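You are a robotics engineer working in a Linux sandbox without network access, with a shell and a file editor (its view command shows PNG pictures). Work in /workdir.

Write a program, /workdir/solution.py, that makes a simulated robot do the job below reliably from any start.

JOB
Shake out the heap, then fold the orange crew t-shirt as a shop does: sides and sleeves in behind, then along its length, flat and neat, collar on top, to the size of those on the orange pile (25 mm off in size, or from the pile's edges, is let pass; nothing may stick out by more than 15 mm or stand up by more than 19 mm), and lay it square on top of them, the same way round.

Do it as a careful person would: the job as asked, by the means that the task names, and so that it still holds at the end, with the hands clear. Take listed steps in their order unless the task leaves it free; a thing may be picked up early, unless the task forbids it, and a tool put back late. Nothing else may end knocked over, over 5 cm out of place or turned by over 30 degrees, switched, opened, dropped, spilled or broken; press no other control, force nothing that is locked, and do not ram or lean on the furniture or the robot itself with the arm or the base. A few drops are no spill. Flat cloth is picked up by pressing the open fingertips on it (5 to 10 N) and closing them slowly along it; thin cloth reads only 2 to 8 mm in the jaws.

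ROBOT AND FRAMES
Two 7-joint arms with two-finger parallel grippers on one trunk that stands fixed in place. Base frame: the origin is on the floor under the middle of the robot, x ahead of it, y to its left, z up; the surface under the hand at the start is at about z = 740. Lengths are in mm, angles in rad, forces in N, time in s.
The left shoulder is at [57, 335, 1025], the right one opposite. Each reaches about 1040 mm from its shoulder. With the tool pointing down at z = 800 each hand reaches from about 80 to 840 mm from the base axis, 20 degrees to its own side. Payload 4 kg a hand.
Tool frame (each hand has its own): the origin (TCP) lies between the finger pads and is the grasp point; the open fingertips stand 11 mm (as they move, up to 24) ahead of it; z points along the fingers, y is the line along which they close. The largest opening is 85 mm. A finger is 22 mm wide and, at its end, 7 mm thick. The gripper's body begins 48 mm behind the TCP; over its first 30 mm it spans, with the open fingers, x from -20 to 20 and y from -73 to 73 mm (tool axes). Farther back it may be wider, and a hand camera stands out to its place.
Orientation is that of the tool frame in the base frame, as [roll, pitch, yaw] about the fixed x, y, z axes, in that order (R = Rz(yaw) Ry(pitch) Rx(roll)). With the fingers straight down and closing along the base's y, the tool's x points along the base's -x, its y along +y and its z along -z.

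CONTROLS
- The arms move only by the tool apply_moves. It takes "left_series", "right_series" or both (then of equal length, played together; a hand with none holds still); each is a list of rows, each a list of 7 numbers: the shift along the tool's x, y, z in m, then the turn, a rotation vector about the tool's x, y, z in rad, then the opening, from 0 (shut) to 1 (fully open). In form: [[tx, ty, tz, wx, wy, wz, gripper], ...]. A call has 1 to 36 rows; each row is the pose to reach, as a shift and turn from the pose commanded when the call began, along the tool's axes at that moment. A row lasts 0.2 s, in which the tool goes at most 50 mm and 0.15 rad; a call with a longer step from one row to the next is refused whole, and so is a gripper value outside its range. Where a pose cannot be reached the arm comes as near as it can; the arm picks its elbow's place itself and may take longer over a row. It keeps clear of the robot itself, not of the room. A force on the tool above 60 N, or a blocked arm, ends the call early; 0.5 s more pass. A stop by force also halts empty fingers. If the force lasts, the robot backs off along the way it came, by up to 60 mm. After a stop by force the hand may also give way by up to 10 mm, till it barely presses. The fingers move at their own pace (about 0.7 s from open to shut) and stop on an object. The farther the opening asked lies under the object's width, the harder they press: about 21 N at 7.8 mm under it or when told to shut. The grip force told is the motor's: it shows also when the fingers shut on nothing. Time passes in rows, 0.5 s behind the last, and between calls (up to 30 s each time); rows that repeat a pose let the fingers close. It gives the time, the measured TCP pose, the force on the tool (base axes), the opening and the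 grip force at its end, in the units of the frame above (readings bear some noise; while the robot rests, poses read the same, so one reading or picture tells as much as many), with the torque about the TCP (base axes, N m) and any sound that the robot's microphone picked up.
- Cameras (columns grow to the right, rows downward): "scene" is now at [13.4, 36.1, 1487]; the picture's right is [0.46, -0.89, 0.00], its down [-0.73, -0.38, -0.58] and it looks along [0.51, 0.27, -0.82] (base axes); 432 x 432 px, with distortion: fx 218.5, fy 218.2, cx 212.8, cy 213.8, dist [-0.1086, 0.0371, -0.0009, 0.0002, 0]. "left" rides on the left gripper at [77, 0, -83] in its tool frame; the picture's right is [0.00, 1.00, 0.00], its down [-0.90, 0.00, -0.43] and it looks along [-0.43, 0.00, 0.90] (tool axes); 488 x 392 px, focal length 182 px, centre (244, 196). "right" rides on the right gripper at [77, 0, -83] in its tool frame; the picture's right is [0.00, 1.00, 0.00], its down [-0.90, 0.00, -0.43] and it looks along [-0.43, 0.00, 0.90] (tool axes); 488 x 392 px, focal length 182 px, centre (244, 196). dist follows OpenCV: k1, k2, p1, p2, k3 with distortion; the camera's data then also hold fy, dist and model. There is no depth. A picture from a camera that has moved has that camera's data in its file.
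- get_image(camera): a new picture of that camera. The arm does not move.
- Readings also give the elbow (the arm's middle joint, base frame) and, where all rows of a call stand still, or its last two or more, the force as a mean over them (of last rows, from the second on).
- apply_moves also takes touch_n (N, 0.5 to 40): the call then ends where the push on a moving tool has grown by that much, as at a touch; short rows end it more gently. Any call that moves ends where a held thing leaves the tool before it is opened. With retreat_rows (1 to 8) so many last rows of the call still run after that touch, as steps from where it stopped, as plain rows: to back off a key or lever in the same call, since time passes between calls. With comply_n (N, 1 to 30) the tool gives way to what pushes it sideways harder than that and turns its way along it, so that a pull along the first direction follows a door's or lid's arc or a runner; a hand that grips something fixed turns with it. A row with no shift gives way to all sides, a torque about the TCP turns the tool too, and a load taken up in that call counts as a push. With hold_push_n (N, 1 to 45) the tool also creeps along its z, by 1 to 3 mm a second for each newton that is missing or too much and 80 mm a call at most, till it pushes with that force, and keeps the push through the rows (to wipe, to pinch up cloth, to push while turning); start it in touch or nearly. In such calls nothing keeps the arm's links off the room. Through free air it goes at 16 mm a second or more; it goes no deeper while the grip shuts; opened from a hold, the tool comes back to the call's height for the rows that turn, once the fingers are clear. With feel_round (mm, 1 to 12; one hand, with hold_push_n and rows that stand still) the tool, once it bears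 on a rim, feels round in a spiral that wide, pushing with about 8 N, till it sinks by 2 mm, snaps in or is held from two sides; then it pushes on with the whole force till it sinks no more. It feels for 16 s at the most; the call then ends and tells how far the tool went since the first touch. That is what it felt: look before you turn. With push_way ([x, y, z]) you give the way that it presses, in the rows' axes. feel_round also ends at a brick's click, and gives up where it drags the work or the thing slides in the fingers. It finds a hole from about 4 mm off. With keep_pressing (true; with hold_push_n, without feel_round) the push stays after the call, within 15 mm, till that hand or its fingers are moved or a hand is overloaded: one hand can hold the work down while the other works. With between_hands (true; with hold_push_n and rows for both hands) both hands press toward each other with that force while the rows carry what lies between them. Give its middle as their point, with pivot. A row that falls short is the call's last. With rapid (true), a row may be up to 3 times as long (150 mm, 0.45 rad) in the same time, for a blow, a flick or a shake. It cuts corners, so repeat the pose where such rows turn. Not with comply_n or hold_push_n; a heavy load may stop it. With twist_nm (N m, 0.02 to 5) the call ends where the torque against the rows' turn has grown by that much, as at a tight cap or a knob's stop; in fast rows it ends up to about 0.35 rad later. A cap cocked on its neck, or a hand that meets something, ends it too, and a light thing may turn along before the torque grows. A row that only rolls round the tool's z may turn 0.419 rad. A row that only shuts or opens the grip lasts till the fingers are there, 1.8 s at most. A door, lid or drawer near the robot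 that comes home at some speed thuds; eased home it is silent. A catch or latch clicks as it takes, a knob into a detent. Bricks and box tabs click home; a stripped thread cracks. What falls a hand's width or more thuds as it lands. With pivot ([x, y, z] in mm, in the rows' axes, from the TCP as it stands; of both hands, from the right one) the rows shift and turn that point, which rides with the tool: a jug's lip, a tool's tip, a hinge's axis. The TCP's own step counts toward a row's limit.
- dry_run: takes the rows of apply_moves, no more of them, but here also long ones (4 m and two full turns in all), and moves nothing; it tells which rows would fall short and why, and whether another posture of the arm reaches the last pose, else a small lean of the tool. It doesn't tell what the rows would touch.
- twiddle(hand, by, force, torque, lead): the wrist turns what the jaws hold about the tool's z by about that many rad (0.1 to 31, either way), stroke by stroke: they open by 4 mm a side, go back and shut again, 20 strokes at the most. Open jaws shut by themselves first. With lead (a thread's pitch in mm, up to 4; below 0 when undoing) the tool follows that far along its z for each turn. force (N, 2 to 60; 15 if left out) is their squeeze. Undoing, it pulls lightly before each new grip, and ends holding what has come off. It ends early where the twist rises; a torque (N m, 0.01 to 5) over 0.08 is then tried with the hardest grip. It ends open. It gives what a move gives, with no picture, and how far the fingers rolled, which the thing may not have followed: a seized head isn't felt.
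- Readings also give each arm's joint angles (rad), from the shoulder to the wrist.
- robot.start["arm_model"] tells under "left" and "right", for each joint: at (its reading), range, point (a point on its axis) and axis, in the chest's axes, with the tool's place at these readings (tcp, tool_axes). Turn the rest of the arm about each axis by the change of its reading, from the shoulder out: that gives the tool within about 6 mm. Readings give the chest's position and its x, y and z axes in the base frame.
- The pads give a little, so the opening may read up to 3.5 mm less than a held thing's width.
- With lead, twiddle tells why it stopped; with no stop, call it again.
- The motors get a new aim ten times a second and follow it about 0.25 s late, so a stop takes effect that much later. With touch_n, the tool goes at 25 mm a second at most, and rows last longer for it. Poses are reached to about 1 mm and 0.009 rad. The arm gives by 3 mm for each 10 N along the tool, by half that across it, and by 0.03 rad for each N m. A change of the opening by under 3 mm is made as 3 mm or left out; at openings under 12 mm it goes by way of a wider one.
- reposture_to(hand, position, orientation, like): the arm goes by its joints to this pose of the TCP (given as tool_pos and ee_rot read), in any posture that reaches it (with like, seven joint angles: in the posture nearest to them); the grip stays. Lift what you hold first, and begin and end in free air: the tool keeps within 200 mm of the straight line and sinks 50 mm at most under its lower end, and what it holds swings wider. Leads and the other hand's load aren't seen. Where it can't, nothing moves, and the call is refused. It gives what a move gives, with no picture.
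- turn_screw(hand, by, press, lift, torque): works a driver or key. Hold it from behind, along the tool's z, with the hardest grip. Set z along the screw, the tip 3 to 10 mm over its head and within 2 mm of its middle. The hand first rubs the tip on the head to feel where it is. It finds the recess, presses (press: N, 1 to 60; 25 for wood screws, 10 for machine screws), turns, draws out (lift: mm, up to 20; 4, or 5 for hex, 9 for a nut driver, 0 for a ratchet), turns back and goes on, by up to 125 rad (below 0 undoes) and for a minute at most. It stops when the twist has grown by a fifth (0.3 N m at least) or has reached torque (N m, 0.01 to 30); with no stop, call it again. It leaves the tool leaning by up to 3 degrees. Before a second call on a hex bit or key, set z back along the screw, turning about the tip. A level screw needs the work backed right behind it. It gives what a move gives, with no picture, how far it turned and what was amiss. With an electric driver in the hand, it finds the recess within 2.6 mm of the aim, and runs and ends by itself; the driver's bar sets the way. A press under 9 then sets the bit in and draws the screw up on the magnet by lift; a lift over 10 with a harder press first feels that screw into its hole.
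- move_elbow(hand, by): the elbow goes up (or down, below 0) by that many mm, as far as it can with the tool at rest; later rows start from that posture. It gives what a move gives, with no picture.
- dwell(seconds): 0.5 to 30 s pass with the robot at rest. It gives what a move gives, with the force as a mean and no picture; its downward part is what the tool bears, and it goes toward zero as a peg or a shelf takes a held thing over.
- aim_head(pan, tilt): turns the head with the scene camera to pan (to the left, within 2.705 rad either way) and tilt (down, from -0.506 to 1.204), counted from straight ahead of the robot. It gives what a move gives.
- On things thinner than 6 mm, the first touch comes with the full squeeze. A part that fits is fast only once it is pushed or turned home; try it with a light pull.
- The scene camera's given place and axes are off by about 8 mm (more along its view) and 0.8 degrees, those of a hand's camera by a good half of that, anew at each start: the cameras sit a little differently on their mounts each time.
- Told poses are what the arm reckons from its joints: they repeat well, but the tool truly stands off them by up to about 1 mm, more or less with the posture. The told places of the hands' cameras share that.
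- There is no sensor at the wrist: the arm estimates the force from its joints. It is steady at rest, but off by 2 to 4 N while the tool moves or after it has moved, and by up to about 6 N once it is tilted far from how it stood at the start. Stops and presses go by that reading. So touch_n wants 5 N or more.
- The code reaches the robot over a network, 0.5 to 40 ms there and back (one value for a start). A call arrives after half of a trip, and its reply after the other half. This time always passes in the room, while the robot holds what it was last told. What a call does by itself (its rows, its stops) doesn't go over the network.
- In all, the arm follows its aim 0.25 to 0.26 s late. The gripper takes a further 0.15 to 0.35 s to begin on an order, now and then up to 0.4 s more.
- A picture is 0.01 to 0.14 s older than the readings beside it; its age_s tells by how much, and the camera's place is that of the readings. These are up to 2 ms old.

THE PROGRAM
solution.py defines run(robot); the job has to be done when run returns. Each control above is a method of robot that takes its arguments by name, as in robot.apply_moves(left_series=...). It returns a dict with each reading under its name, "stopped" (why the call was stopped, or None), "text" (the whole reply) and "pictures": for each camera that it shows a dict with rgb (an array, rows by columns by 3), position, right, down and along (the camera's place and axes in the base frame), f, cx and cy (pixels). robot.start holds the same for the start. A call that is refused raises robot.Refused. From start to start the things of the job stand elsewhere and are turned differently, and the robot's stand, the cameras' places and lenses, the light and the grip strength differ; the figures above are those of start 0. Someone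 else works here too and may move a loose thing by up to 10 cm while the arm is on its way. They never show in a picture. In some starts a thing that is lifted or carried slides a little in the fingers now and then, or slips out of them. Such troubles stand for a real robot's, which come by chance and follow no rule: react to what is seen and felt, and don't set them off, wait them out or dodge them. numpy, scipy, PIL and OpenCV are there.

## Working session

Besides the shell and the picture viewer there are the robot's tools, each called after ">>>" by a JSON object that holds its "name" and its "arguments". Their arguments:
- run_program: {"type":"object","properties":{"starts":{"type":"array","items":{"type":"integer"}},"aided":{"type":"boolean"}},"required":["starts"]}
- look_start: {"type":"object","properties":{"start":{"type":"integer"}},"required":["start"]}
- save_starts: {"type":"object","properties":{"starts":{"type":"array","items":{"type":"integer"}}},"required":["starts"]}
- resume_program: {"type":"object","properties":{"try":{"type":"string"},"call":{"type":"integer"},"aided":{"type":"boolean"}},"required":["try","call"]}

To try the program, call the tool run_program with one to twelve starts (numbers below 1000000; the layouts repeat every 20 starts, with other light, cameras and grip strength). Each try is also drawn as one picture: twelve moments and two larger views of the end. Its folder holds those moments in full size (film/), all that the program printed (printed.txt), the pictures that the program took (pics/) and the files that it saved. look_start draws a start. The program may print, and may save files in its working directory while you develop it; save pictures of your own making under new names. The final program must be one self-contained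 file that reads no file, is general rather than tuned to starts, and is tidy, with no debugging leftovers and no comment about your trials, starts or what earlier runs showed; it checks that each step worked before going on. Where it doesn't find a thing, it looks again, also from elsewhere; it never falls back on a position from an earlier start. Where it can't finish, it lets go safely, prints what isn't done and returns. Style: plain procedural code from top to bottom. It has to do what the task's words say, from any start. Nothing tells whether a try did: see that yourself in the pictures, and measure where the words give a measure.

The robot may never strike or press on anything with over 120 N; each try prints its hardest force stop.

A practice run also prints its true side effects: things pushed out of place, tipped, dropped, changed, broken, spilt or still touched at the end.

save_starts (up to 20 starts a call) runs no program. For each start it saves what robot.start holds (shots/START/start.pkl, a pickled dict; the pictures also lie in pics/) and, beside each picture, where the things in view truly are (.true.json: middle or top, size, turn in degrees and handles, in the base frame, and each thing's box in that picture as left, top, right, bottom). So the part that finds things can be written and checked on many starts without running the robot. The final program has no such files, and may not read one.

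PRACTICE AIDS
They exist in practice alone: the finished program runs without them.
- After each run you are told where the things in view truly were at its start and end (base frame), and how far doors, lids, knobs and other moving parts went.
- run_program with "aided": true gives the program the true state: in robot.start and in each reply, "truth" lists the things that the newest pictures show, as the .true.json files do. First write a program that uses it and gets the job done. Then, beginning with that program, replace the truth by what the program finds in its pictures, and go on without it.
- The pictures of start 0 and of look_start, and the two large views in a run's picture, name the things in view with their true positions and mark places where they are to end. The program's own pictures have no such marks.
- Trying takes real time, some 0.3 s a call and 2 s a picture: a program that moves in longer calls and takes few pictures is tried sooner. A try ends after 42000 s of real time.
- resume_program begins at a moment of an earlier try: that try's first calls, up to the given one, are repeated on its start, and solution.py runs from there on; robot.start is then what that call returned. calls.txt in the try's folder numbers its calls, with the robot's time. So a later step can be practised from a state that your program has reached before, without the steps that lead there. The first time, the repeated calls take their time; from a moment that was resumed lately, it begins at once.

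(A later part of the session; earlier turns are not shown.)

```bash
cd /workdir; wc -l src/*.py; cat src/a_head.py src/b_motion.py
```

```text
  125 src/a_head.py
   92 src/b_motion.py
  112 src/c_vision.py
  103 src/d_fit.py
  218 src/e_steps.py
  135 src/f_fold.py
   77 src/g_run.py
   61 src/z_dev.py
  923 total
"""Shake out the heaped t-shirt, fold it as a shop does and lay it on the pile."""

import cv2
import numpy as np
from scipy.ndimage import gaussian_filter1d
from scipy.spatial import cKDTree
from scipy.spatial.transform import Rotation

HANDS = ("left", "right")
OTHER = {"left": "right", "right": "left"}
SIDE = {"left": 1.0, "right": -1.0}
SHOULDER = {"left": np.array([57.0, 335.0, 1025.0]), "right": np.array([57.0, -335.0, 1025.0])}
HAND_LENGTH = 310.0  # from the wrist to the tool's origin
CAMERA_ON_HAND = np.array([77.0, 0.0, -83.0])
JAWS = 85.0
TABLE = 740.0
TABLE_EDGE = 245.0
UP = np.array([0.0, 0.0, 1.0])

state = {}  # the robot, its last reply, each hand's commanded pose, and the pile


class Setback(Exception):
    """A step did not work, so that the shirt has to be looked at afresh."""


# ---------------------------------------------------------------- geometry

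def unit(vector):
    vector = np.asarray(vector, float)
    return vector / max(np.linalg.norm(vector), 1e-9)


def heading(angle):
    return np.array([np.cos(angle), np.sin(angle)])


def angle_of(vector):
    return float(np.arctan2(vector[1], vector[0]))


def wrapped(angle):
    return (angle + np.pi) % (2 * np.pi) - np.pi


def distance(a, b):
    return float(np.linalg.norm(np.subtract(a, b)))


def at_height(spot, z):
    return np.array([spot[0], spot[1], z], float)


def turned(points, angle):
    c, s = np.cos(angle), np.sin(angle)
    return np.asarray(points, float) @ np.array([[c, s], [-s, c]])


def placed(frame, points):
    """Table places of points given in a flat frame."""
    return turned(points, frame["angle"]) + frame["origin"]


def unplaced(frame, points):
    return turned(np.asarray(points, float) - frame["origin"], -frame["angle"])


def rotation(vector):
    return Rotation.from_rotvec(vector).as_matrix()


def turn_between(first, second):
    return Rotation.from_matrix(first.T @ second).as_rotvec()


def azimuth(hand, point):
    return angle_of(np.asarray(point[:2]) - SHOULDER[hand][:2])


def pointing(yaw, lean=0.0, toward=None):
    """Fingers down with the tool's x at yaw, then leant toward a bearing (by default the yaw)."""
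    toward = yaw if toward is None else toward
    upright = rotation(yaw * UP) @ np.diag([1.0, -1.0, -1.0])
    return rotation(lean * np.array([np.sin(toward), -np.cos(toward), 0.0])) @ upright


def wrist_span(hand, point, axes):
    return distance(point - HAND_LENGTH * axes[:, 2], SHOULDER[hand])


def reaching(hand, point, yaw, toward, least=0.0, most=1.55, span=630.0):
    """The orientation with the least lean that keeps the wrist within an easy span."""
    choices = [pointing(yaw, lean, toward) for lean in np.arange(least, most + 0.01, 0.03)]
    return min(choices, key=lambda axes: max(wrist_span(hand, point, axes), span))


def in_air(hand, point, yaw=None, least=0.0):
    """A pose in free air, leaning away from the shoulder as far as the reach asks."""
    point, away = np.asarray(point, float), azimuth(hand, point)
    return {"at": point, "axes": reaching(hand, point, away if yaw is None else yaw, away, least)}


def tips_ahead(width):
    """How far the fingertips stand ahead of the tool's origin at an opening."""
    return 11 + 55 * (np.sqrt(1 - (0.652 - (JAWS - width) / 114) ** 2) - 0.758)


def table_axes(hand, spot, yaw):
    """An orientation with both fingertips level that reaches the spot, its yaw near the one asked."""
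    away, point = azimuth(hand, spot), at_height(spot, TABLE + 20)
    off = wrapped(2 * (yaw - away)) / 2
    for share in np.linspace(1, 0, 11):
        axes = reaching(hand, point, away + share * off, None, most=0.95, span=660.0)
        if wrist_span(hand, point, axes) < 705:
            break
    return axes


def within_reach(hand, spot):
    return distance(spot, SHOULDER[hand][:2]) < 955 and spot[0] > TABLE_EDGE + 5


def tips_on(spot, z, axes, width=5.0):
    """The pose in which the lowest edge of the fingertips is at height z over the spot."""
    return {"at": at_height(spot, z + 11 * abs(axes[2, 0])) - tips_ahead(width) * axes[:, 2], "axes": axes}


# ---------------------------------------------------------------- motion

def measured(hand):
    reply = state["reply"]
    return {"at": np.array(reply[hand + "_tool_pos"], float),
            "axes": Rotation.from_euler("xyz", reply[hand + "_ee_rot"]).as_matrix()}


def lag(hand, pose):
    """How far the hand is from a pose, in mm; a radian counts as 150 mm."""
    now = measured(hand)
    return max(distance(now["at"], pose["at"]), 150 * np.linalg.norm(turn_between(now["axes"], pose["axes"])))


def note(reply):
    """Keep a reply; a hand that is not where it was sent goes on from where it is."""
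    state["reply"] = reply
    for hand in HANDS:
        if lag(hand, state[hand]) > 8:
            state[hand].update(measured(hand))


def waypoints(legs, speed):
    """Cut legs into rows. A leg names, for either hand, a new place, axes or opening."""
    hands = [hand for hand in HANDS if any(hand in leg for leg in legs)]
    rows = {hand: [dict(state[hand])] for hand in hands}
    for leg in legs:
        starts = {hand: rows[hand][-1] for hand in hands}
        ends = {hand: {**starts[hand], **leg.get(hand, {})} for hand in hands}
        turns = {hand: turn_between(starts[hand]["axes"], ends[hand]["axes"]) for hand in hands}
        way = max(distance(starts[hand]["at"], ends[hand]["at"]) for hand in hands)
        turn = max(np.linalg.norm(turns[hand]) for hand in hands)
        count = int(np.ceil(max(leg.get("rows", 1), way / (0.2 * leg.get("speed", speed)), turn / 0.3)))
        for hand in hands:
            start, end = starts[hand], ends[hand]
            rows[hand] += [{"at": start["at"] + share * (end["at"] - start["at"]),
                            "axes": start["axes"] @ rotation(share * turns[hand]),
                            "open": start["open"] + share * (end["open"] - start["open"])}
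                           for share in np.arange(1, count + 1) / count]
    return {hand: rows[hand][1:] for hand in hands}


def play(rows, **options):
    """Send one call's rows."""
    series = {}
    for hand, poses in rows.items():
        at, axes = state[hand]["at"], state[hand]["axes"]
        series[hand + "_series"] = [[*(axes.T @ (pose["at"] - at) / 1000).tolist(),
                                     *turn_between(axes, pose["axes"]).tolist(),
                                     float(np.clip(pose["open"] / JAWS, 0, 1))] for pose in poses]
    try:
        reply = state["robot"].apply_moves(**series, **options)
    except state["robot"].Refused as refusal:
        raise Setback("a move was refused: %s" % refusal)
    for hand, poses in rows.items():
        state[hand] = dict(poses[-1])
    note(reply)
    trace(rows, reply)  # DEV
    if reply["stopped"] or not options.get("rapid"):
        for hand in rows:
            state[hand].update(measured(hand))
    if reply["stopped"]:
        raise Setback("a move was stopped: %s" % reply["stopped"])


def move(*legs, speed=450.0):
    """Run legs without a halt, and make sure that the hands arrive."""
    rows = waypoints(legs, speed)
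    goals = {hand: poses[-1] for hand, poses in rows.items()}
    for first in range(0, len(next(iter(rows.values()))), 36):
        play({hand: poses[first:first + 36] for hand, poses in rows.items()}, rapid=True)
    if max(lag(hand, goals[hand]) for hand in goals) > 10:
        play({hand: poses[:36] for hand, poses in waypoints([goals, {}], 250.0).items()}, rapid=True)
    if max(lag(hand, goals[hand]) for hand in goals) > 40:
        raise Setback("a hand could not get to its place")


def shifted(hands, shift):
    return {hand: {"at": state[hand]["at"] + shift} for hand in hands}


def holds(hand):
    return state[hand]["open"] == 0 and state["reply"][hand + "_gripper_width"] > 1.0


def carry(hands, *legs, speed=450.0):
    """Move, and make sure that these hands still hold the cloth."""
    move(*legs, speed=speed)
    if not all(holds(hand) for hand in hands):
        raise Setback("the cloth slipped from the fingers")
```

```bash
cd /workdir; cat src/c_vision.py src/d_fit.py
```

```text
# ---------------------------------------------------------------- pictures

CELL = 3.0
GRID = np.stack(np.meshgrid(np.arange(150, 1050, CELL), np.arange(-620, 840, CELL), indexing="ij"), -1)
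ORANGE = 0.19


def snap(camera):
    """A picture, with how orange each pixel is and which pixels the hand's open fingers leave free."""
    reply = state["robot"].get_image(camera=camera)
    trace_truth(camera, reply)  # DEV
    return prepared(reply["pictures"][camera], camera)


def prepared(picture, camera):
    colour = cv2.GaussianBlur(picture["rgb"].astype(np.float32), (0, 0), 0.6)
    rows, columns = np.indices(colour.shape[:2])
    below, aside = rows - picture["cy"], np.abs(columns - picture["cx"])
    free = (below < 22 + 0.4 * np.maximum(aside - 115, 0)) | ((aside < 48) & (below < 105)) | (camera == "scene")
    return {**picture, "free": free.astype(np.float32),
            "orange": (colour[..., 0] - colour[..., 2]) / (colour.sum(-1) + 20)}


def pixels(picture, points):
    """Columns and rows at which points appear; off the picture for those that do not."""
    ray = np.asarray(points, float) - picture["position"]
    depth = np.maximum(ray @ picture["along"], 1.0)
    x, y = ray @ picture["right"] / depth, ray @ picture["down"] / depth
    r2 = x * x + y * y
    k1, k2, p1, p2, k3 = picture["dist"] if picture.get("dist") is not None else np.zeros(5)
    gain = 1 + k1 * r2 + k2 * r2 ** 2 + k3 * r2 ** 3
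    column = picture["cx"] + picture["f"] * (x * gain + 2 * p1 * x * y + p2 * (r2 + 2 * x * x))
    row = picture["cy"] + picture.get("fy", picture["f"]) * (y * gain + p1 * (r2 + 2 * y * y) + 2 * p2 * x * y)
    return [np.where((depth < 20) | (r2 > 3.5), -9, value).astype(np.float32) for value in (column, row)]


def orange_at(pictures, points):
    """How orange a grid of points looks in the picture where it looks least so; zero where none shows it."""
    least = np.full(points.shape[:2], np.inf, np.float32)
    for picture in pictures:
        place = pixels(picture, points)
        shown = cv2.remap(picture["free"], *place, cv2.INTER_LINEAR) > 0.99
        least = np.where(shown, np.minimum(least, cv2.remap(picture["orange"], *place, cv2.INTER_LINEAR)), least)
    return np.where(np.isfinite(least), least, 0)


def patches(orange, places, smallest):
    """The orange patches of a grid: outline, area, middle and the places of the lettering on each."""
    cell = distance(places[0, 0], places[0, 1])
    level = max(ORANGE, 0.5 * np.median(orange[orange > ORANGE])) if np.any(orange > ORANGE) else ORANGE
    mask = cv2.morphologyEx((orange > level).astype(np.uint8), cv2.MORPH_OPEN, np.ones((3, 3), np.uint8))
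    found = []
    for contour in cv2.findContours(mask, cv2.RETR_EXTERNAL, cv2.CHAIN_APPROX_NONE)[0]:
        filled = cv2.fillPoly(np.zeros_like(mask), [contour], 1)
        if filled.sum() * cell ** 2 > smallest:
            inner = cv2.erode(filled, np.ones((9, 9), np.uint8)) > 0
            pale = inner & (orange < 0.8 * np.median(orange[filled > 0]))
            found.append({"outline": places[contour[:, 0, 1], contour[:, 0, 0]], "area": filled.sum() * cell ** 2,
                          "middle": places[filled > 0].mean(0), "lettering": places[pale]})
    return found


def level_grid(z):
    return np.concatenate([GRID, np.full(GRID.shape[:2] + (1,), z)], -1)


def shirt_in(pictures, z=TABLE + 4):
    """The shirt as it lies on the table, told apart from the pile."""
    orange = orange_at(pictures, level_grid(z))
    orange[np.all(np.abs(unplaced(state["pile"], GRID)) < state["pile"]["size"] / 2 + [25, 20], -1)] = 0
    found = [patch for patch in patches(orange, GRID, 9000) if patch["middle"][1] > state["pile"]["origin"][1] - 100]
    if not found:
        raise Setback("the shirt is not to be seen on the table")
    return max(found, key=lambda patch: patch["area"])


def hanging_in(picture, below, across):
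    """The cloth that hangs in the upright plane through a point, as (offset along across, height)."""
    places = np.stack(np.meshgrid(np.arange(-520, 520, 4.0), np.arange(TABLE - 120, below[2] + 40, 4.0), indexing="ij"), -1)
    points = at_height(below, 0) + places[..., :1] * at_height(across, 0) + places[..., 1:] * UP
    orange = orange_at([picture], points)
    ray = points - picture["position"]
    for z in (TABLE, state["pile"]["top"]):
        behind = picture["position"][:2] + ray[..., :2] * (z - picture["position"][2]) / np.minimum(ray[..., 2:], -1)
        orange[np.all(np.abs(unplaced(state["pile"], behind)) < state["pile"]["size"] / 2 + 25, -1)] = 0
    found = [patch for patch in patches(orange, places, 9000) if patch["outline"][:, 1].max() > below[2] - 300]
    if not found:
        raise Setback("no cloth hangs from the hands")
    return max(found, key=lambda patch: patch["area"])


def rectangle_of(outline):
    """The frame of an oblong patch: its middle, the bearing of its long side and its size."""
    corners = cv2.boxPoints(cv2.minAreaRect(outline.astype(np.float32))).astype(float)
    long_side = max(corners[1] - corners[0], corners[2] - corners[1], key=np.linalg.norm)
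    frame = {"origin": corners.mean(0), "angle": wrapped(2 * angle_of(long_side)) / 2}
    for _ in range(3):
        local = unplaced(frame, outline)
        half = np.ptp(local, axis=0) / 2
        sides = [np.polyfit(*local[(np.abs(local[:, 0]) < 0.7 * half[0]) & (s * local[:, 1] > 0)].T, 1) for s in (-1, 1)]
        frame = {"origin": placed(frame, [(local[:, 0].min() + local[:, 0].max()) / 2, (sides[0][1] + sides[1][1]) / 2]),
                 "angle": frame["angle"] + (sides[0][0] + sides[1][0]) / 2}
    return {**frame, "size": np.array([2 * half[0], sides[1][1] - sides[0][1]])}


def tip_of(outline, direction, inset):
    """A place to pinch, just inside the outline's farthest point in a direction."""
    tip = outline[np.argmax(outline @ direction)]
    near = outline[np.linalg.norm(outline - tip, axis=1) < 50]
    return tip - inset * unit(unit(tip - near.mean(0)) + 0.5 * np.asarray(direction))


# ---------------------------------------------------------------- the shirt's pattern

# Half the outline of the shirt lying flat, as (across from the middle, up from the hem).
HALF_PATTERN = np.array([(0, 650), (25, 652), (50, 659), (75, 672), (210, 620), (365, 500),
                         (298, 392), (255, 415), (255, 0), (0, 0)], float)
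PATTERN = np.vstack([HALF_PATTERN[::-1], HALF_PATTERN[1:-1] * [-1, 1]])
HALF_WIDTH, LENGTH, LETTERING = 255.0, 672.0, 457.0


def resample(polygon, step, smooth=7.0):
    """Evenly spaced points round a closed polygon, and their outward normals."""
    closed = np.vstack([polygon, polygon[:1]]).astype(float)
    along = np.r_[0, np.cumsum(np.linalg.norm(np.diff(closed, axis=0), axis=1))]
    marks = np.linspace(0, along[-1], max(int(along[-1] / step), 8), endpoint=False)
    points = np.stack([np.interp(marks, along, closed[:, k]) for k in (0, 1)], 1)
    tangent = gaussian_filter1d(points, smooth / step, axis=0, order=1, mode="wrap")
    normals = np.sign(cv2.contourArea(points.astype(np.float32), True)) * tangent[:, ::-1] * [1, -1]
    return points, normals / (np.linalg.norm(normals, axis=1, keepdims=True) + 1e-9)


EDGE, EDGE_NORMALS = resample(PATTERN, 10)
EDGE_WEIGHT = np.where(EDGE[:, 1] < 380, 0.55, np.where(np.abs(EDGE[:, 0]) < 90, 2.0, 1.2))


def settle(fit, rim, normals, tree):
    """Slide and turn the pattern onto a rim, noting how well each point of its edge is met."""
    for width in (24, 18, 14, 12, 10, 10, 10):
        points = placed(fit, EDGE)
        far, i = tree.query(np.hstack([points, 22 * turned(EDGE_NORMALS, fit["angle"])]))
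        fit["met"] = np.exp(-0.5 * (far / width) ** 2)
        weight = fit["met"] + 1e-6
        middle = weight @ points / weight.sum()
        arm = points - middle
        rows = np.c_[normals[i], (arm[:, 0] * normals[i, 1] - arm[:, 1] * normals[i, 0]) / 200]
        gap = ((rim[i] - points) * normals[i]).sum(1)
        step = np.linalg.solve(rows.T @ (rows * weight[:, None]) + 0.3 * np.eye(3), rows.T @ (gap * weight))
        fit["origin"] = turned(fit["origin"] - middle, step[2] / 200) + middle + step[:2]
        fit["angle"] += step[2] / 200
    return fit


def depth_in(polygon, points):
    """How far each point lies inside the polygon; below zero outside."""
    polygon = np.asarray(polygon, np.float32)
    return np.array([cv2.pointPolygonTest(polygon, (float(x), float(y)), True) for x, y in points])


def filling(outline, step):
    low = outline.min(0)
    mask = np.zeros(((outline.max(0) - low) / step).astype(int) + 2, np.uint8)
    cv2.fillPoly(mask, [np.round((outline - low) / step).astype(np.int32)[:, ::-1]], 1)
    return np.argwhere(mask) * step + low


def fit_pattern(shirt):
    """The pose of the pattern that explains most of the outline of a partly open shirt."""
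    rim, normals = resample(shirt["outline"], 4)
    tree = cKDTree(np.hstack([rim, 22 * normals]))
    guesses = []
    for angle in np.arange(0, 2 * np.pi, 0.07):
        i, j = np.nonzero(turned(EDGE_NORMALS, angle) @ normals[::2].T > 0.94)
        cells = np.round((rim[::2][j] - turned(EDGE - [0, LETTERING], angle)[i]) / 12).astype(int)
        low = cells.min(0)
        votes = np.zeros(cells.max(0) - low + 1, np.float32)
        np.add.at(votes, tuple((cells - low).T), EDGE_WEIGHT[i])
        votes = cv2.GaussianBlur(votes, (0, 0), 0.9)
        best = np.unravel_index(votes.argmax(), votes.shape)
        guesses.append((votes.max(), angle, (best + low) * 12.0 - turned([0, LETTERING], angle)))
    inner = filling(shirt["outline"], 15)
    fits = []
    for _, angle, origin in sorted(guesses, key=lambda guess: -guess[0])[:36]:
        fit = settle({"angle": angle, "origin": origin}, rim, normals, tree)
        spill = np.mean(depth_in(PATTERN, unplaced(fit, inner)) < -15)
        in_band = np.all(np.abs(unplaced(fit, shirt["lettering"]) - [0, LETTERING]) < [110, 40], axis=1)
        fit["ink"] = in_band.sum() * CELL ** 2
        fit["score"] = 10 * fit["met"] @ EDGE_WEIGHT - 2500 * spill + min(fit["ink"] / 8, 150)
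        fits.append(fit)
    return max(fits, key=lambda fit: fit["score"])


def share_met(fit, across, up):
    """How well the shirt follows the pattern's edge within a range across and a range up."""
    part = (EDGE[:, 0] >= min(across)) & (EDGE[:, 0] <= max(across)) & (EDGE[:, 1] >= up[0]) & (EDGE[:, 1] <= up[1])
    return float(fit["met"][part].mean())


def top_edge(across):
    return float(np.interp(abs(across), HALF_PATTERN[:6, 0], HALF_PATTERN[:6, 1]))


def shoulder_spot(fit, side):
    """A place to pinch near one shoulder where the top edge lies free, or None."""
    for across in (215, 240, 190, 265, 290, 170, 315, 335, 150):
        if share_met(fit, (side * (across - 25), side * (across + 25)), (500, LENGTH)) > 0.55:
            return placed(fit, [side * (across - 6), top_edge(across) - 12])
    return None


def hem_is_free(fit):
    """Whether both corners of the hem lie where the pattern has them."""
    return all(share_met(fit, (side * 150, side * HALF_WIDTH), (0, 100)) > 0.45 for side in (-1, 1))
```

```bash
cd /workdir; cat src/e_steps.py
```

```text
# ---------------------------------------------------------------- handling cloth

LAYER = 2.0


def camera_over(hand, spot, z, yaw=None, lean=0.42):
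    """The pose, with open jaws, that puts the hand's camera at a height over a spot."""
    axes = pointing(azimuth(hand, spot) if yaw is None else yaw, lean)
    return {"at": at_height(spot, z) - axes @ CAMERA_ON_HAND, "axes": axes, "open": JAWS}


def watching():
    return {"left": camera_over("left", (400, 380), 1400, 0.0, 0.36), "right": camera_over("right", (380, -20), 1330, 1.0)}


def look():
    """Take the empty hands up, and find the shirt with both their cameras."""
    move(watching(), {}, speed=650.0)
    return shirt_in([snap(hand) for hand in HANDS])


def press_and_shut(spots, axes, width, layers):
    """Set the open fingertips on the cloth, close them along it and lift a little."""
    level = TABLE + LAYER * layers - 2.5
    above = {hand: {**tips_on(spots[hand], level + 70, axes[hand], width), "open": width} for hand in spots}
    move(above, {}, {**{hand: tips_on(spots[hand], level, axes[hand], width) for hand in spots}, "speed": 200.0}, speed=650.0)
    pressing = {}
    for hand in spots:
        excess = state["reply"][hand + "_wrist_force"][2] - 8.0
        z = max(level + np.clip(excess / 3.3, -3.0, 10.0), TABLE + 1.0)
        pressing[hand] = {**tips_on(spots[hand], z - 1.0, axes[hand], width / 2), "open": 0.6 * width}
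    lifted = {hand: {"at": pressing[hand]["at"] + 25 * UP} for hand in spots}
    move(pressing, {hand: {"open": 0.0} for hand in spots}, {}, lifted)


def pinch(spots, yaws, inward, width=46.0, layers=2):
    """Pinch the cloth at a spot for each hand; a hand that misses tries again farther in."""
    axes = {hand: table_axes(hand, spots[hand], yaws[hand]) for hand in spots}
    for deeper in (0, 14):
        empty = {hand: spots[hand] + deeper * unit(inward - spots[hand]) for hand in spots if not holds(hand)}
        if empty:
            press_and_shut(empty, axes, width + deeper, layers)
    if not all(holds(hand) for hand in spots):
        raise Setback("the fingers closed on nothing")


def let_go(hands, away=(0.0, 0.0)):
    """Open the jaws where they are, and take them up clear of the cloth."""
    move({hand: {"open": 40.0} for hand in hands}, {}, shifted(hands, at_height(away, 25)), shifted(hands, at_height(away, 110)))


def shake(hands, times):
    carry(hands, *[shifted(hands, -110 * UP), shifted(hands, 0 * UP)] * times, {"rows": 2}, speed=600.0)


def abreast(middle, z, span, bearing, yaw=0.0):
    """Both hands in the air, span apart, across a bearing; yaw is counted from the bearing."""
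    return {hand: in_air(hand, at_height(middle + SIDE[hand] * span / 2 * heading(bearing + np.pi / 2), z), bearing + yaw)
            for hand in HANDS}


def hands_apart():
    return distance(state["left"]["at"] + 15 * state["left"]["axes"][:, 2], state["right"]["at"] + 15 * state["right"]["axes"][:, 2])


# ---------------------------------------------------------------- shaking out

HANGING_HEIGHT = 1545.0
# For each hand: where it lets the shirt hang, the way it then draws it, and where the other hand waits.
DRAWING = {"left": ((520, 90), 1.5, (400, -260)), "right": ((430, 260), -0.62, (470, 640))}


def take_lowest_point(hand):
    """Hang and shake the shirt from one hand, trail it onto the table, and pinch its end with the other.

    Gives the length of cloth between the hands.
    """
    other = OTHER[hand]
    spot, bearing, aside = DRAWING[hand]
    spot, way = np.array(spot, float), heading(bearing)
    legs = [shifted([hand], 80 * UP), {hand: in_air(hand, at_height(spot, 1150)), other: in_air(other, at_height(aside, 1080))}]
    if holds(other):
        legs += [{other: {"open": JAWS}}]
    carry([hand], *legs, {hand: in_air(hand, at_height(spot, HANGING_HEIGHT))}, speed=600.0)
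    shake([hand], 2)
    picture = snap("scene")
    across = heading(angle_of(spot - picture["position"][:2]) + np.pi / 2)
    length = np.clip(HANGING_HEIGHT - hanging_in(picture, state[hand]["at"], across)["outline"][:, 1].min(), 400, 800)
    log("hang", hand, length)  # DEV
    touch = TABLE + length
    carry([hand], {hand: in_air(hand, at_height(spot, touch - 15))},
          {hand: in_air(hand, at_height(spot + 110 * way, touch - 50))},
          {hand: in_air(hand, at_height(spot + 430 * way, max(touch - 260, 950))), other: camera_over(other, spot + 90 * way - 90 * heading(azimuth(other, spot)), 1130)}, {})
    shirt = shirt_in([snap(other)])
    tip = tip_of(shirt["outline"], -way, 14)
    log("tip", tip)  # DEV
    if not within_reach(other, tip) or distance(tip, state[hand]["at"][:2]) < 130:
        raise Setback("the end of the shirt is out of reach")
    pinch({other: tip}, {other: bearing}, tip + 100 * way)
    return length


def lay_down(start, bearing, travel, depth, span, yaw=0.0):
    """Lower the hanging shirt till it touches, then draw it out flat along a bearing and let go."""
    start, way = np.array(start, float), heading(bearing)
    slide = max(travel - depth, 0)
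    course = [(0, depth + 25), (0, depth + 25), (15, depth - 5), (110, depth - 35),
              (slide + 0.5 * depth, 0.56 * depth), (travel - 110, 125), (travel, 40)]
    carry(HANDS, *[abreast(start + gone * way, TABLE + height, span, bearing, yaw) for gone, height in course], {})
    let_go(HANDS, 20 * way)


def raise_between(span, yaw=0.0, z=1440.0):
    """Lift the shirt between both hands, shake it, and give its picture as it hangs."""
    middle = np.array([500.0, 300.0])
    carry(HANDS, shifted(HANDS, 70 * UP), abreast(middle, 1130, min(span, hands_apart() + 100), 0.0, yaw), abreast(middle, z, span, 0.0, yaw), speed=550.0)
    shake(HANDS, 2)
    return hanging_in(snap("scene"), at_height(middle, z), np.array([0.0, 1.0]))


def open_from_point(spot, shirt, regrips):
    """Pick the shirt up at one point, find far corners by hanging it, and lay it out between two of them."""
    hand = "left"
    pinch({hand: spot}, {hand: angle_of(shirt["middle"] - spot)}, shirt["middle"], width=56.0, layers=3)
    for _ in range(regrips):
        length = take_lowest_point(hand)
        hand = OTHER[hand]
    span = min(length - 60, 690)
    depth = 1440 - raise_between(span)["outline"][:, 1].min()
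    log("depth", depth)  # DEV
    lay_down((290, 370), 0.0, min(depth + 110, 570), np.clip(depth, 300, 680), span)


def turn_about(span):
    """Lay the shirt down sideways and take it again with the hands changed over."""
    middle = np.array([520.0, 0.0])
    span = min(span, 440)
    def apart(y, z, sense):
        return {hand: in_air(hand, at_height(middle + [sense * SIDE[hand] * span / 2, y], z)) for hand in HANDS}
    carry(HANDS, abreast(middle + [0, 230], 1360, span, np.pi / 4), apart(270, 1350, -1), apart(280, 1050, -1), apart(150, 880, -1), apart(40, TABLE + 40, -1), {})
    spots = {OTHER[hand]: (state[hand]["at"] + 18 * state[hand]["axes"][:, 2])[:2] + [0, 6] for hand in HANDS}
    let_go(HANDS)
    move({"left": in_air("left", [450, 330, 1000]), "right": in_air("right", [450, -230, 1000])}, speed=650.0)
    pinch(spots, {hand: azimuth(hand, spots[hand]) for hand in HANDS}, middle + [0, 200], width=56.0)
    carry(HANDS, apart(100, 900, 1), abreast(middle + [0, 220], 1050, span, -np.pi / 4))


def lay_from_shoulders(fit, spots):
    """Hold the shirt by its shoulders with its front to the robot, and lay it face up with the hem near."""
    first, second = sorted(spots, key=lambda spot: -(spot @ heading(1.15)))
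    span = distance(first, second)
    spots = {"left": first, "right": second}
    up = fit["angle"] + np.pi / 2
    pinch(spots, {hand: up + np.pi / 2 for hand in HANDS}, placed(fit, [0, 300]))
    front_to_robot = None
    if fit["ink"] > 500 or fit["score"] > 1450:
        front_to_robot = (fit["ink"] > 500) == (unplaced(fit, first)[0] < 0)
    if front_to_robot is None:
        hanging = raise_between(span)
        ink = np.sum(np.all(np.abs(hanging["lettering"] - [0, 1290]) < [130, 90], axis=1)) * 16
        log("hanging ink", ink)  # DEV
        front_to_robot = ink > 500
    elif not front_to_robot:
        carry(HANDS, shifted(HANDS, 70 * UP), abreast(np.array([500.0, 280.0]), 1130, span, 0.0))
    log("front to robot", front_to_robot)  # DEV
    if not front_to_robot:
        turn_about(span)
        span = min(span, 440)
    if state["left"]["at"][2] < 1400:
        raise_between(span)
    depth = np.mean([unplaced(fit, spot)[1] for spot in spots.values()]) + 15
    lay_down((262, 290), 0.0, 640, depth, span)


def lay_from_hem(fit):
    """Hold the shirt by the corners of its hem, and lay it face down with the collar near."""
    corners = sorted(placed(fit, [(-HALF_WIDTH + 14, 12), (HALF_WIDTH - 14, 12)]), key=lambda spot: -spot[1])
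    pinch(dict(zip(HANDS, corners)), {hand: fit["angle"] for hand in HANDS}, placed(fit, [0, 250]))
    span = distance(*corners) - 2
    raise_between(span, np.pi / 2, 1480.0)
    lay_down((240, 357), -0.17, LENGTH - 25, LENGTH, span, np.pi / 2)


def lies_ready(fit):
    """Whether the shirt lies flat and face down, with its collar to the robot."""
    return (fit["ink"] < 500 and abs(wrapped(fit["angle"] - np.pi / 2)) < 0.45 and share_met(fit, (-150, 150), (600, LENGTH)) > 0.45
            and all(share_met(fit, (side * 240, side * 260), (30, 370)) > 0.5 for side in (-1, 1)) and hem_is_free(fit))


def shake_out():
    """Open the shirt out until it lies ready for folding; gives its outline and the pattern's place."""
    lost = 0
    while True:
        check_time()
        shirt = look()
        fit = fit_pattern(shirt)
        log_fit(fit, shirt)  # DEV
        shoulders = [shoulder_spot(fit, side) for side in (-1, 1)]
        sure = fit["score"] > 840
        if sure and lies_ready(fit):
            return shirt, fit
        hem_in_reach = all(within_reach(hand, placed(fit, [-SIDE[hand] * 240, 12])) for hand in HANDS)
        if sure and fit["ink"] > 500 and abs(wrapped(fit["angle"] + np.pi / 2)) < 0.6 and hem_is_free(fit) and hem_in_reach:
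            lay_from_hem(fit)
        elif sure and all(spot is not None for spot in shoulders) and all(
                within_reach(hand, spot) for hand, spot in zip(HANDS, sorted(shoulders, key=lambda spot: -(spot @ heading(1.15))))):
            lay_from_shoulders(fit, shoulders)
        else:
            tips = [placed(fit, [side * 347, 497]) for side in (-1, 1) if share_met(fit, (side * 300, side * 365), (400, 560)) > 0.6]
            tips = [tip for tip in tips if sure and within_reach("left", tip)]
            reachable = np.array([point for point in shirt["outline"] if within_reach("left", point - [15, 0])])
            if tips:
                open_from_point(tips[0], shirt, 1)
            else:
                open_from_point(tip_of(reachable, heading(np.pi - 0.5 * (lost % 3)), 18), shirt, 2 if shirt["area"] < 130000 else 1)
                lost += 1
```

```bash
cd /workdir; cat src/f_fold.py src/g_run.py src/z_dev.py; cat loc.sh lg.sh build.sh
```

```text
# ---------------------------------------------------------------- folding

FOLD_ALLOWANCE = 9.0  # a fold's roll takes up cloth, so that it ends this far inside its mirror line


def swing_over(targets, arch, top):
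    """Carry what the hands hold in a low arch to a target for each, and set it down at a height."""
    starts = {hand: (state[hand]["at"] + tips_ahead(5) * state[hand]["axes"][:, 2])[:2] for hand in targets}
    legs = []
    for phase in np.linspace(0, np.pi, 9)[1:]:
        leg = {}
        for hand, target in targets.items():
            spot = starts[hand] + (target - starts[hand]) * (1 - np.cos(phase)) / 2
            z = TABLE + top + arch * distance(target, starts[hand]) / 2 * np.sin(phase)
            leg[hand] = tips_on(spot, z, table_axes(hand, spot, angle_of(state[hand]["axes"][:, 0])))
        legs.append(leg)
    carry(list(targets), *legs, {}, speed=380.0)


def fold_in(fit, point, line):
    """Fold the cloth at a point of the pattern over a line along the shirt."""
    side = np.sign(point[0])
    pinch({"left": placed(fit, point)}, {"left": fit["angle"] + np.pi / 2}, placed(fit, [0, point[1]]), width=40.0)
    swing_over({"left": placed(fit, [2 * side * line - point[0], point[1]])}, 0.6, 16)
    let_go(["left"], turned([-side * 15, 0], fit["angle"]))


def fold_sides(shirt, fit):
    """Fold each side onto the back: first its sleeve, then its corner of the hem."""
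    line = state["pile"]["size"][1] / 2 + FOLD_ALLOWANCE
    local = unplaced(fit, shirt["outline"])
    for side in (1, -1):
        sleeve = local[(local[:, 1] > 440) & (local[:, 1] < 560)]
        tip = sleeve[np.argmax(side * sleeve[:, 0])]
        fold_in(fit, tip - [side * 15, 0], line)
        peek("sleeve")  # DEV
        hem = local[(local[:, 1] > 15) & (local[:, 1] < 60)]
        fold_in(fit, np.array([side * (np.max(side * hem[:, 0]) - 11), 22]), line)
        peek("corner")  # DEV


def strip_in(shirt, fit):
    """The pattern's frame, set square on the folded shirt, and the outline in it."""
    local = unplaced(fit, shirt["outline"])
    low, high = local[:, 1].min(), local[:, 1].max()
    body = local[(local[:, 1] > low + 40) & (local[:, 1] < high - 70)]
    middle = np.mean([np.polyfit(*body[side * body[:, 0] > 0].T[::-1], 1) for side in (-1, 1)], axis=0)
    frame = {"origin": placed(fit, [middle[1], 0]), "angle": fit["angle"] - middle[0]}
    return frame, unplaced(frame, shirt["outline"])


def edge_at(local, across, sense):
    """How far up (sense 1) or down (-1) the outline reaches at a place across."""
    return sense * np.max(sense * local[np.abs(local[:, 0] - across) < 12, 1])


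def fold_length(shirt, fit):
    """Fold the hem up over the back, so that the packet is as long as those on the pile."""
    frame, local = strip_in(shirt, fit)
    crease = local[:, 1].max() - state["pile"]["size"][0] - FOLD_ALLOWANCE
    across = {hand: SIDE[hand] * VARIANT["hem"] for hand in VARIANT["hands"]}
    points = {hand: np.array([across[hand], edge_at(local, across[hand], -1) + 14]) for hand in across}
    pinch({hand: placed(frame, points[hand]) for hand in points}, {hand: frame["angle"] + np.pi / 2 for hand in points},
          placed(frame, [0, 300]), width=VARIANT["hemw"], layers=4)
    swing_over({hand: placed(frame, [points[hand][0], 2 * crease - points[hand][1]]) for hand in points}, 0.75, 32)
    let_go(list(points), turned([0, 15], frame["angle"]))


def flip_onto_pile(shirt, fit):
    """Lift the packet by its fold, and lay it on the pile with its front up and its collar away."""
    pile = state["pile"]
    frame, local = strip_in(shirt, fit)
    half = VARIANT["grip"]
    points = {hand: np.array([SIDE[hand] * half, edge_at(local, SIDE[hand] * half, -1) + 16]) for hand in HANDS}
    length = local[:, 1].max() - np.mean([points[hand][1] for hand in HANDS])
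    spots = {hand: placed(frame, points[hand]) for hand in HANDS}
    pinch(spots, {hand: frame["angle"] + np.pi * (hand == "left") for hand in HANDS}, placed(frame, [0, 500]), width=60.0, layers=6)
    yaws = {hand: angle_of(state[hand]["axes"][:, 0]) - frame["angle"] + np.pi / 2 for hand in HANDS}

    def holding(middle, z, bearing):
        poses = {}
        for hand in HANDS:
            tips = at_height(middle + SIDE[hand] * half * heading(bearing + np.pi / 2), z)
            axes = in_air(hand, tips, bearing + yaws[hand], 0.25)["axes"]
            poses[hand] = {"at": tips - tips_ahead(5) * axes[:, 2], "axes": axes}
        return poses

    start, bearing = np.mean(list(spots.values()), axis=0), frame["angle"] - np.pi / 2
    clear = pile["top"] + length + 40
    rising = [holding(start - 0.8 * length * (1 - np.cos(phase)) * heading(bearing), TABLE + 25 + length * np.sin(phase), bearing)
              for phase in (0.4, 0.8, 1.2, 1.57)]
    far, near = pile["size"][0] / 2, -pile["size"][0] / 2 + 18
    carry(HANDS, *rising, holding(start - 0.6 * length * heading(bearing), clear, bearing),
          holding(placed(pile, [far, 0]), clear, pile["angle"]), {"rows": 3}, speed=300.0)
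    peek("over pile", True)  # DEV
    course = [(far, length - 5), (far - 70, length - 22), (far - 0.52 * length, 0.6 * length), (near + 70, 100), (near, 22)]
    carry(HANDS, *[holding(placed(pile, [along, 0]), pile["top"] + height, pile["angle"]) for along, height in course], {}, speed=220.0)
    let_go(HANDS, -12 * heading(pile["angle"]))


def z_lay(shirt, fit):
    pile = state["pile"]
    frame, local = strip_in(shirt, fit)
    half = VARIANT["grip"]
    points = {hand: np.array([SIDE[hand] * half, edge_at(local, SIDE[hand] * half, 1) - 26]) for hand in HANDS}
    length = np.mean([points[hand][1] for hand in HANDS]) - np.percentile(local[:, 1], 4)
    beyond = local[:, 1].max() - np.mean([points[hand][1] for hand in HANDS])
    spots = {hand: placed(frame, points[hand]) for hand in HANDS}
    for hand in HANDS:
        spots[hand][0] = max(spots[hand][0], TABLE_EDGE + 12)
    pinch(spots, {hand: frame["angle"] + np.pi / 2 for hand in HANDS}, placed(frame, [0, 500]), width=50.0, layers=4)

    def holding(middle, z, bearing):
        poses = {}
        for hand in HANDS:
            tips = at_height(middle + SIDE[hand] * half * heading(bearing + np.pi / 2), z)
            axes = in_air(hand, tips, bearing, 0.2)["axes"]
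            poses[hand] = {"at": tips - tips_ahead(5) * axes[:, 2], "axes": axes}
        return poses

    start, bearing = np.mean(list(spots.values()), axis=0), frame["angle"] - np.pi / 2
    L = pile["size"][0]
    upper = L - beyond
    lower = length - upper - 25
    hem = -L / 2 + lower + 15
    clear = pile["top"] + length + 30
    carry(HANDS, holding(start + 100 * heading(bearing), 950, bearing), holding(start + 380 * heading(bearing), 1300, bearing), holding(start + 400 * heading(bearing) + [0, -100], clear, bearing),
          holding(placed(pile, [hem, 0]), clear, pile["angle"]), {"rows": 4}, speed=300.0)
    peek("over pile", True)  # DEV
    course = [(hem, length - 5), (hem - 70, length - 22), (-L / 2 - 25, upper + 35), (-L / 2, upper + 10)]
    course += [(-L / 2 + upper * np.sin(t), 25 + 0.9 * upper * np.cos(t)) for t in (0.4, 0.8, 1.2, 1.57)]
    carry(HANDS, *[holding(placed(pile, [along, 0]), pile["top"] + height, pile["angle"]) for along, height in course], {}, speed=220.0)
    let_go(HANDS, 12 * heading(pile["angle"]))


# ---------------------------------------------------------------- the job

def check_time():
    if state["reply"]["clock"] > TIME_LIMIT:
        raise TimeoutError


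def find_pile():
    """Find the pile with the right hand's camera, and look at it again from straight above."""
    spot = np.array([480.0, -230.0])
    for _ in range(2):
        move({"right": camera_over("right", spot, 1270, 0.0)}, {}, speed=650.0)
        found = patches(orange_at([snap("right")], level_grid(TABLE + 32)), GRID, 50000)
        pile = rectangle_of(min(found, key=lambda patch: patch["middle"][1])["outline"])
        spot, last = pile["origin"] - [150, 0], spot
        if distance(spot, last) < 70:
            break
    state["pile"] = {"origin": placed(pile, [6, 0]), "angle": pile["angle"], "size": pile["size"] + [16, 10], "top": TABLE + 39}
    log("pile", state["pile"])  # DEV


def free_hands():
    """Set down whatever the hands hold, and open them."""
    held = [hand for hand in HANDS if holds(hand)]
    try:
        if len(held) == 2:
            span = min(hands_apart(), 500)
            move(abreast(np.array([450.0, 330.0]), 1100, span, 0.0), abreast(np.array([700.0, 330.0]), TABLE + 110, span, 0.0))
        elif held:
            other = OTHER[held[0]]
            move(shifted([other], 60 * UP), {other: in_air(other, at_height(DRAWING[held[0]][2], 1080)), held[0]: in_air(held[0], [480, 280, 1100])},
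                 {held[0]: in_air(held[0], [620, 280, TABLE + 130])})
    except Setback:
        pass
    let_go(HANDS)


def begin(robot):
    state.update(robot=robot, reply=robot.start)
    for hand in HANDS:
        state[hand] = {**measured(hand), "open": JAWS}
    move({hand: {"at": np.array([450.0, y, 1150.0]), "axes": pointing(np.pi / 2)} for hand, y in (("left", 450), ("right", -100))},
         {"left": watching()["left"], "right": camera_over("right", (480, -230), 1270, 0.0)}, speed=650.0)
    note(robot.aim_head(pan=0.3, tilt=0.6))
    find_pile()


def fold_and_lay(shirt, fit):
    fold_sides(shirt, fit)
    shirt = look()
    profile("strip")  # DEV
    if VARIANT["way"] == "z":
        z_lay(shirt, fit)
    else:
        fold_length(shirt, fit)
        shirt = look()
        profile("packet")  # DEV
        flip_onto_pile(shirt, fit)
    move({"left": camera_over("left", state["pile"]["origin"] + [-100, 330], 1200, -0.9), "right": camera_over("right", state["pile"]["origin"] - [150, 0], 1270, 0.0)}, {})
    snap("left"), snap("right")
    profile("end")  # DEV


def run(robot):
    begin(robot)
    while True:
        try:
            fold_and_lay(*shake_out())
            return
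        except Setback as setback:
            log("SETBACK", setback)  # DEV
            free_hands()
        except TimeoutError:
            print("out of time")
            return


import os, re, time
START = int(re.findall(r"\d+", os.getcwd())[-1])
TIME_LIMIT = float(os.environ.get("TL", 230))
VARIANT = [dict(way="flip", hands=HANDS, hem=115, hemw=50.0, grip=85), dict(way="z", grip=118),
           dict(way="flip", hands=HANDS, hem=80, hemw=50.0, grip=100), dict(way="flip", hands=["left"], hem=0, hemw=85.0, grip=85)][int(os.environ.get("VAR", START % 4))]
LOG = open("log.txt", "w", buffering=1)


def brief(x):
    if isinstance(x, dict):
        return "{" + " ".join("%s=%s" % (k, brief(v)) for k, v in x.items()) + "}"
    if isinstance(x, (np.ndarray, list, tuple)):
        return "[" + ",".join(brief(v) for v in x) + "]"
    return ("%.0f" if abs(x) > 8 else "%.2f") % x if isinstance(x, (float, np.floating)) else str(x)


def log(*a):
    print("%.1f" % state["reply"]["clock"], *[brief(x) for x in a], file=LOG)


def trace(rows, r):
    import inspect
    who = [f.function for f in inspect.stack()[2:7] if f.function not in ("move", "carry", "<module>")][:2]
    log("  .", "<".join(who), len(next(iter(rows.values()))), *["| %s %s F%s w%.1f lag%.0f q%s" % (h[0], brief(r[h + "_tool_pos"]), np.round(r[h + "_wrist_force"]).astype(int).tolist(), r[h + "_gripper_width"], lag(h, rows[h][-1]), np.round(r[h + "_joint angles"], 1).tolist()) for h in rows], r["stopped"] or "")
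    state.setdefault("tape", []).append({h: [(p["at"].tolist(), p["axes"].tolist(), p["open"]) for p in v] for h, v in rows.items()})
    if "/local/" in os.getcwd():
        import json
        json.dump(state["tape"], open("tape.json", "w"))


def trace_truth(camera, r):
    t = r.get("truth") or []
    t = t["things"] if isinstance(t, dict) else t
    log("  pic", camera, *[{k: v for k, v in th.items() if k not in ("name", "box")} for th in t if camera != "right" or state.get("all") if th["name"].startswith("orange") or state.get("all")])


def log_fit(fit, shirt):
    log("FIT", dict(score=fit["score"], origin=fit["origin"], angle=wrapped(fit["angle"]), ink=fit["ink"], area=shirt["area"] / 1000, neck=share_met(fit, (-85, 85), (600, 700)),
                    sh=[share_met(fit, (s * 85, s * 200), (600, 700)) for s in (-1, 1)], sl=[share_met(fit, (s * 200, s * 400), (380, 700)) for s in (-1, 1)],
                    side=[share_met(fit, (s * 240, s * 260), (30, 370)) for s in (-1, 1)], hem=[share_met(fit, (s * 150, s * 255), (0, 100)) for s in (-1, 1)]))


def peek(tag, both=False):
    log(tag)
    snap("scene")


def profile(tag):
    log(tag)
    state["all"] = tag == "end"
    snap("scene")


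def from_flat(robot):
    begin(robot)
    shirt = look()
    fit = fit_pattern(shirt)
    log_fit(fit, shirt)
    fold_and_lay(shirt, fit)
#!/bin/bash
# loc.sh seedsA seedsB args...
export OMP_NUM_THREADS=1 OPENBLAS_NUM_THREADS=1; cd /workdir; cp solution.py /tmp/sol_$$.py
A=$1; B=$2; shift 2
python3 sim/mock.py /tmp/sol_$$.py $A "$@" & python3 sim/mock.py /tmp/sol_$$.py $B "$@"; wait
#!/bin/bash
# lg.sh DIR [all]
if [ -n "$2" ]; then sed 's/ q\[[^]]*\]//g; s/ F\[0, 0, 0\]//g; s/ lag[0-3]\b//g' $1/log.txt | cut -c1-$2; else grep -v "   \. \|   pic" $1/log.txt | cut -c1-200; fi
grep -v "mock\] pin" $1/printed.txt | tail -12 | cut -c1-200
#!/bin/bash
cd /workdir; cat src/[a-g]_*.py src/z_dev.py > solution.py
```

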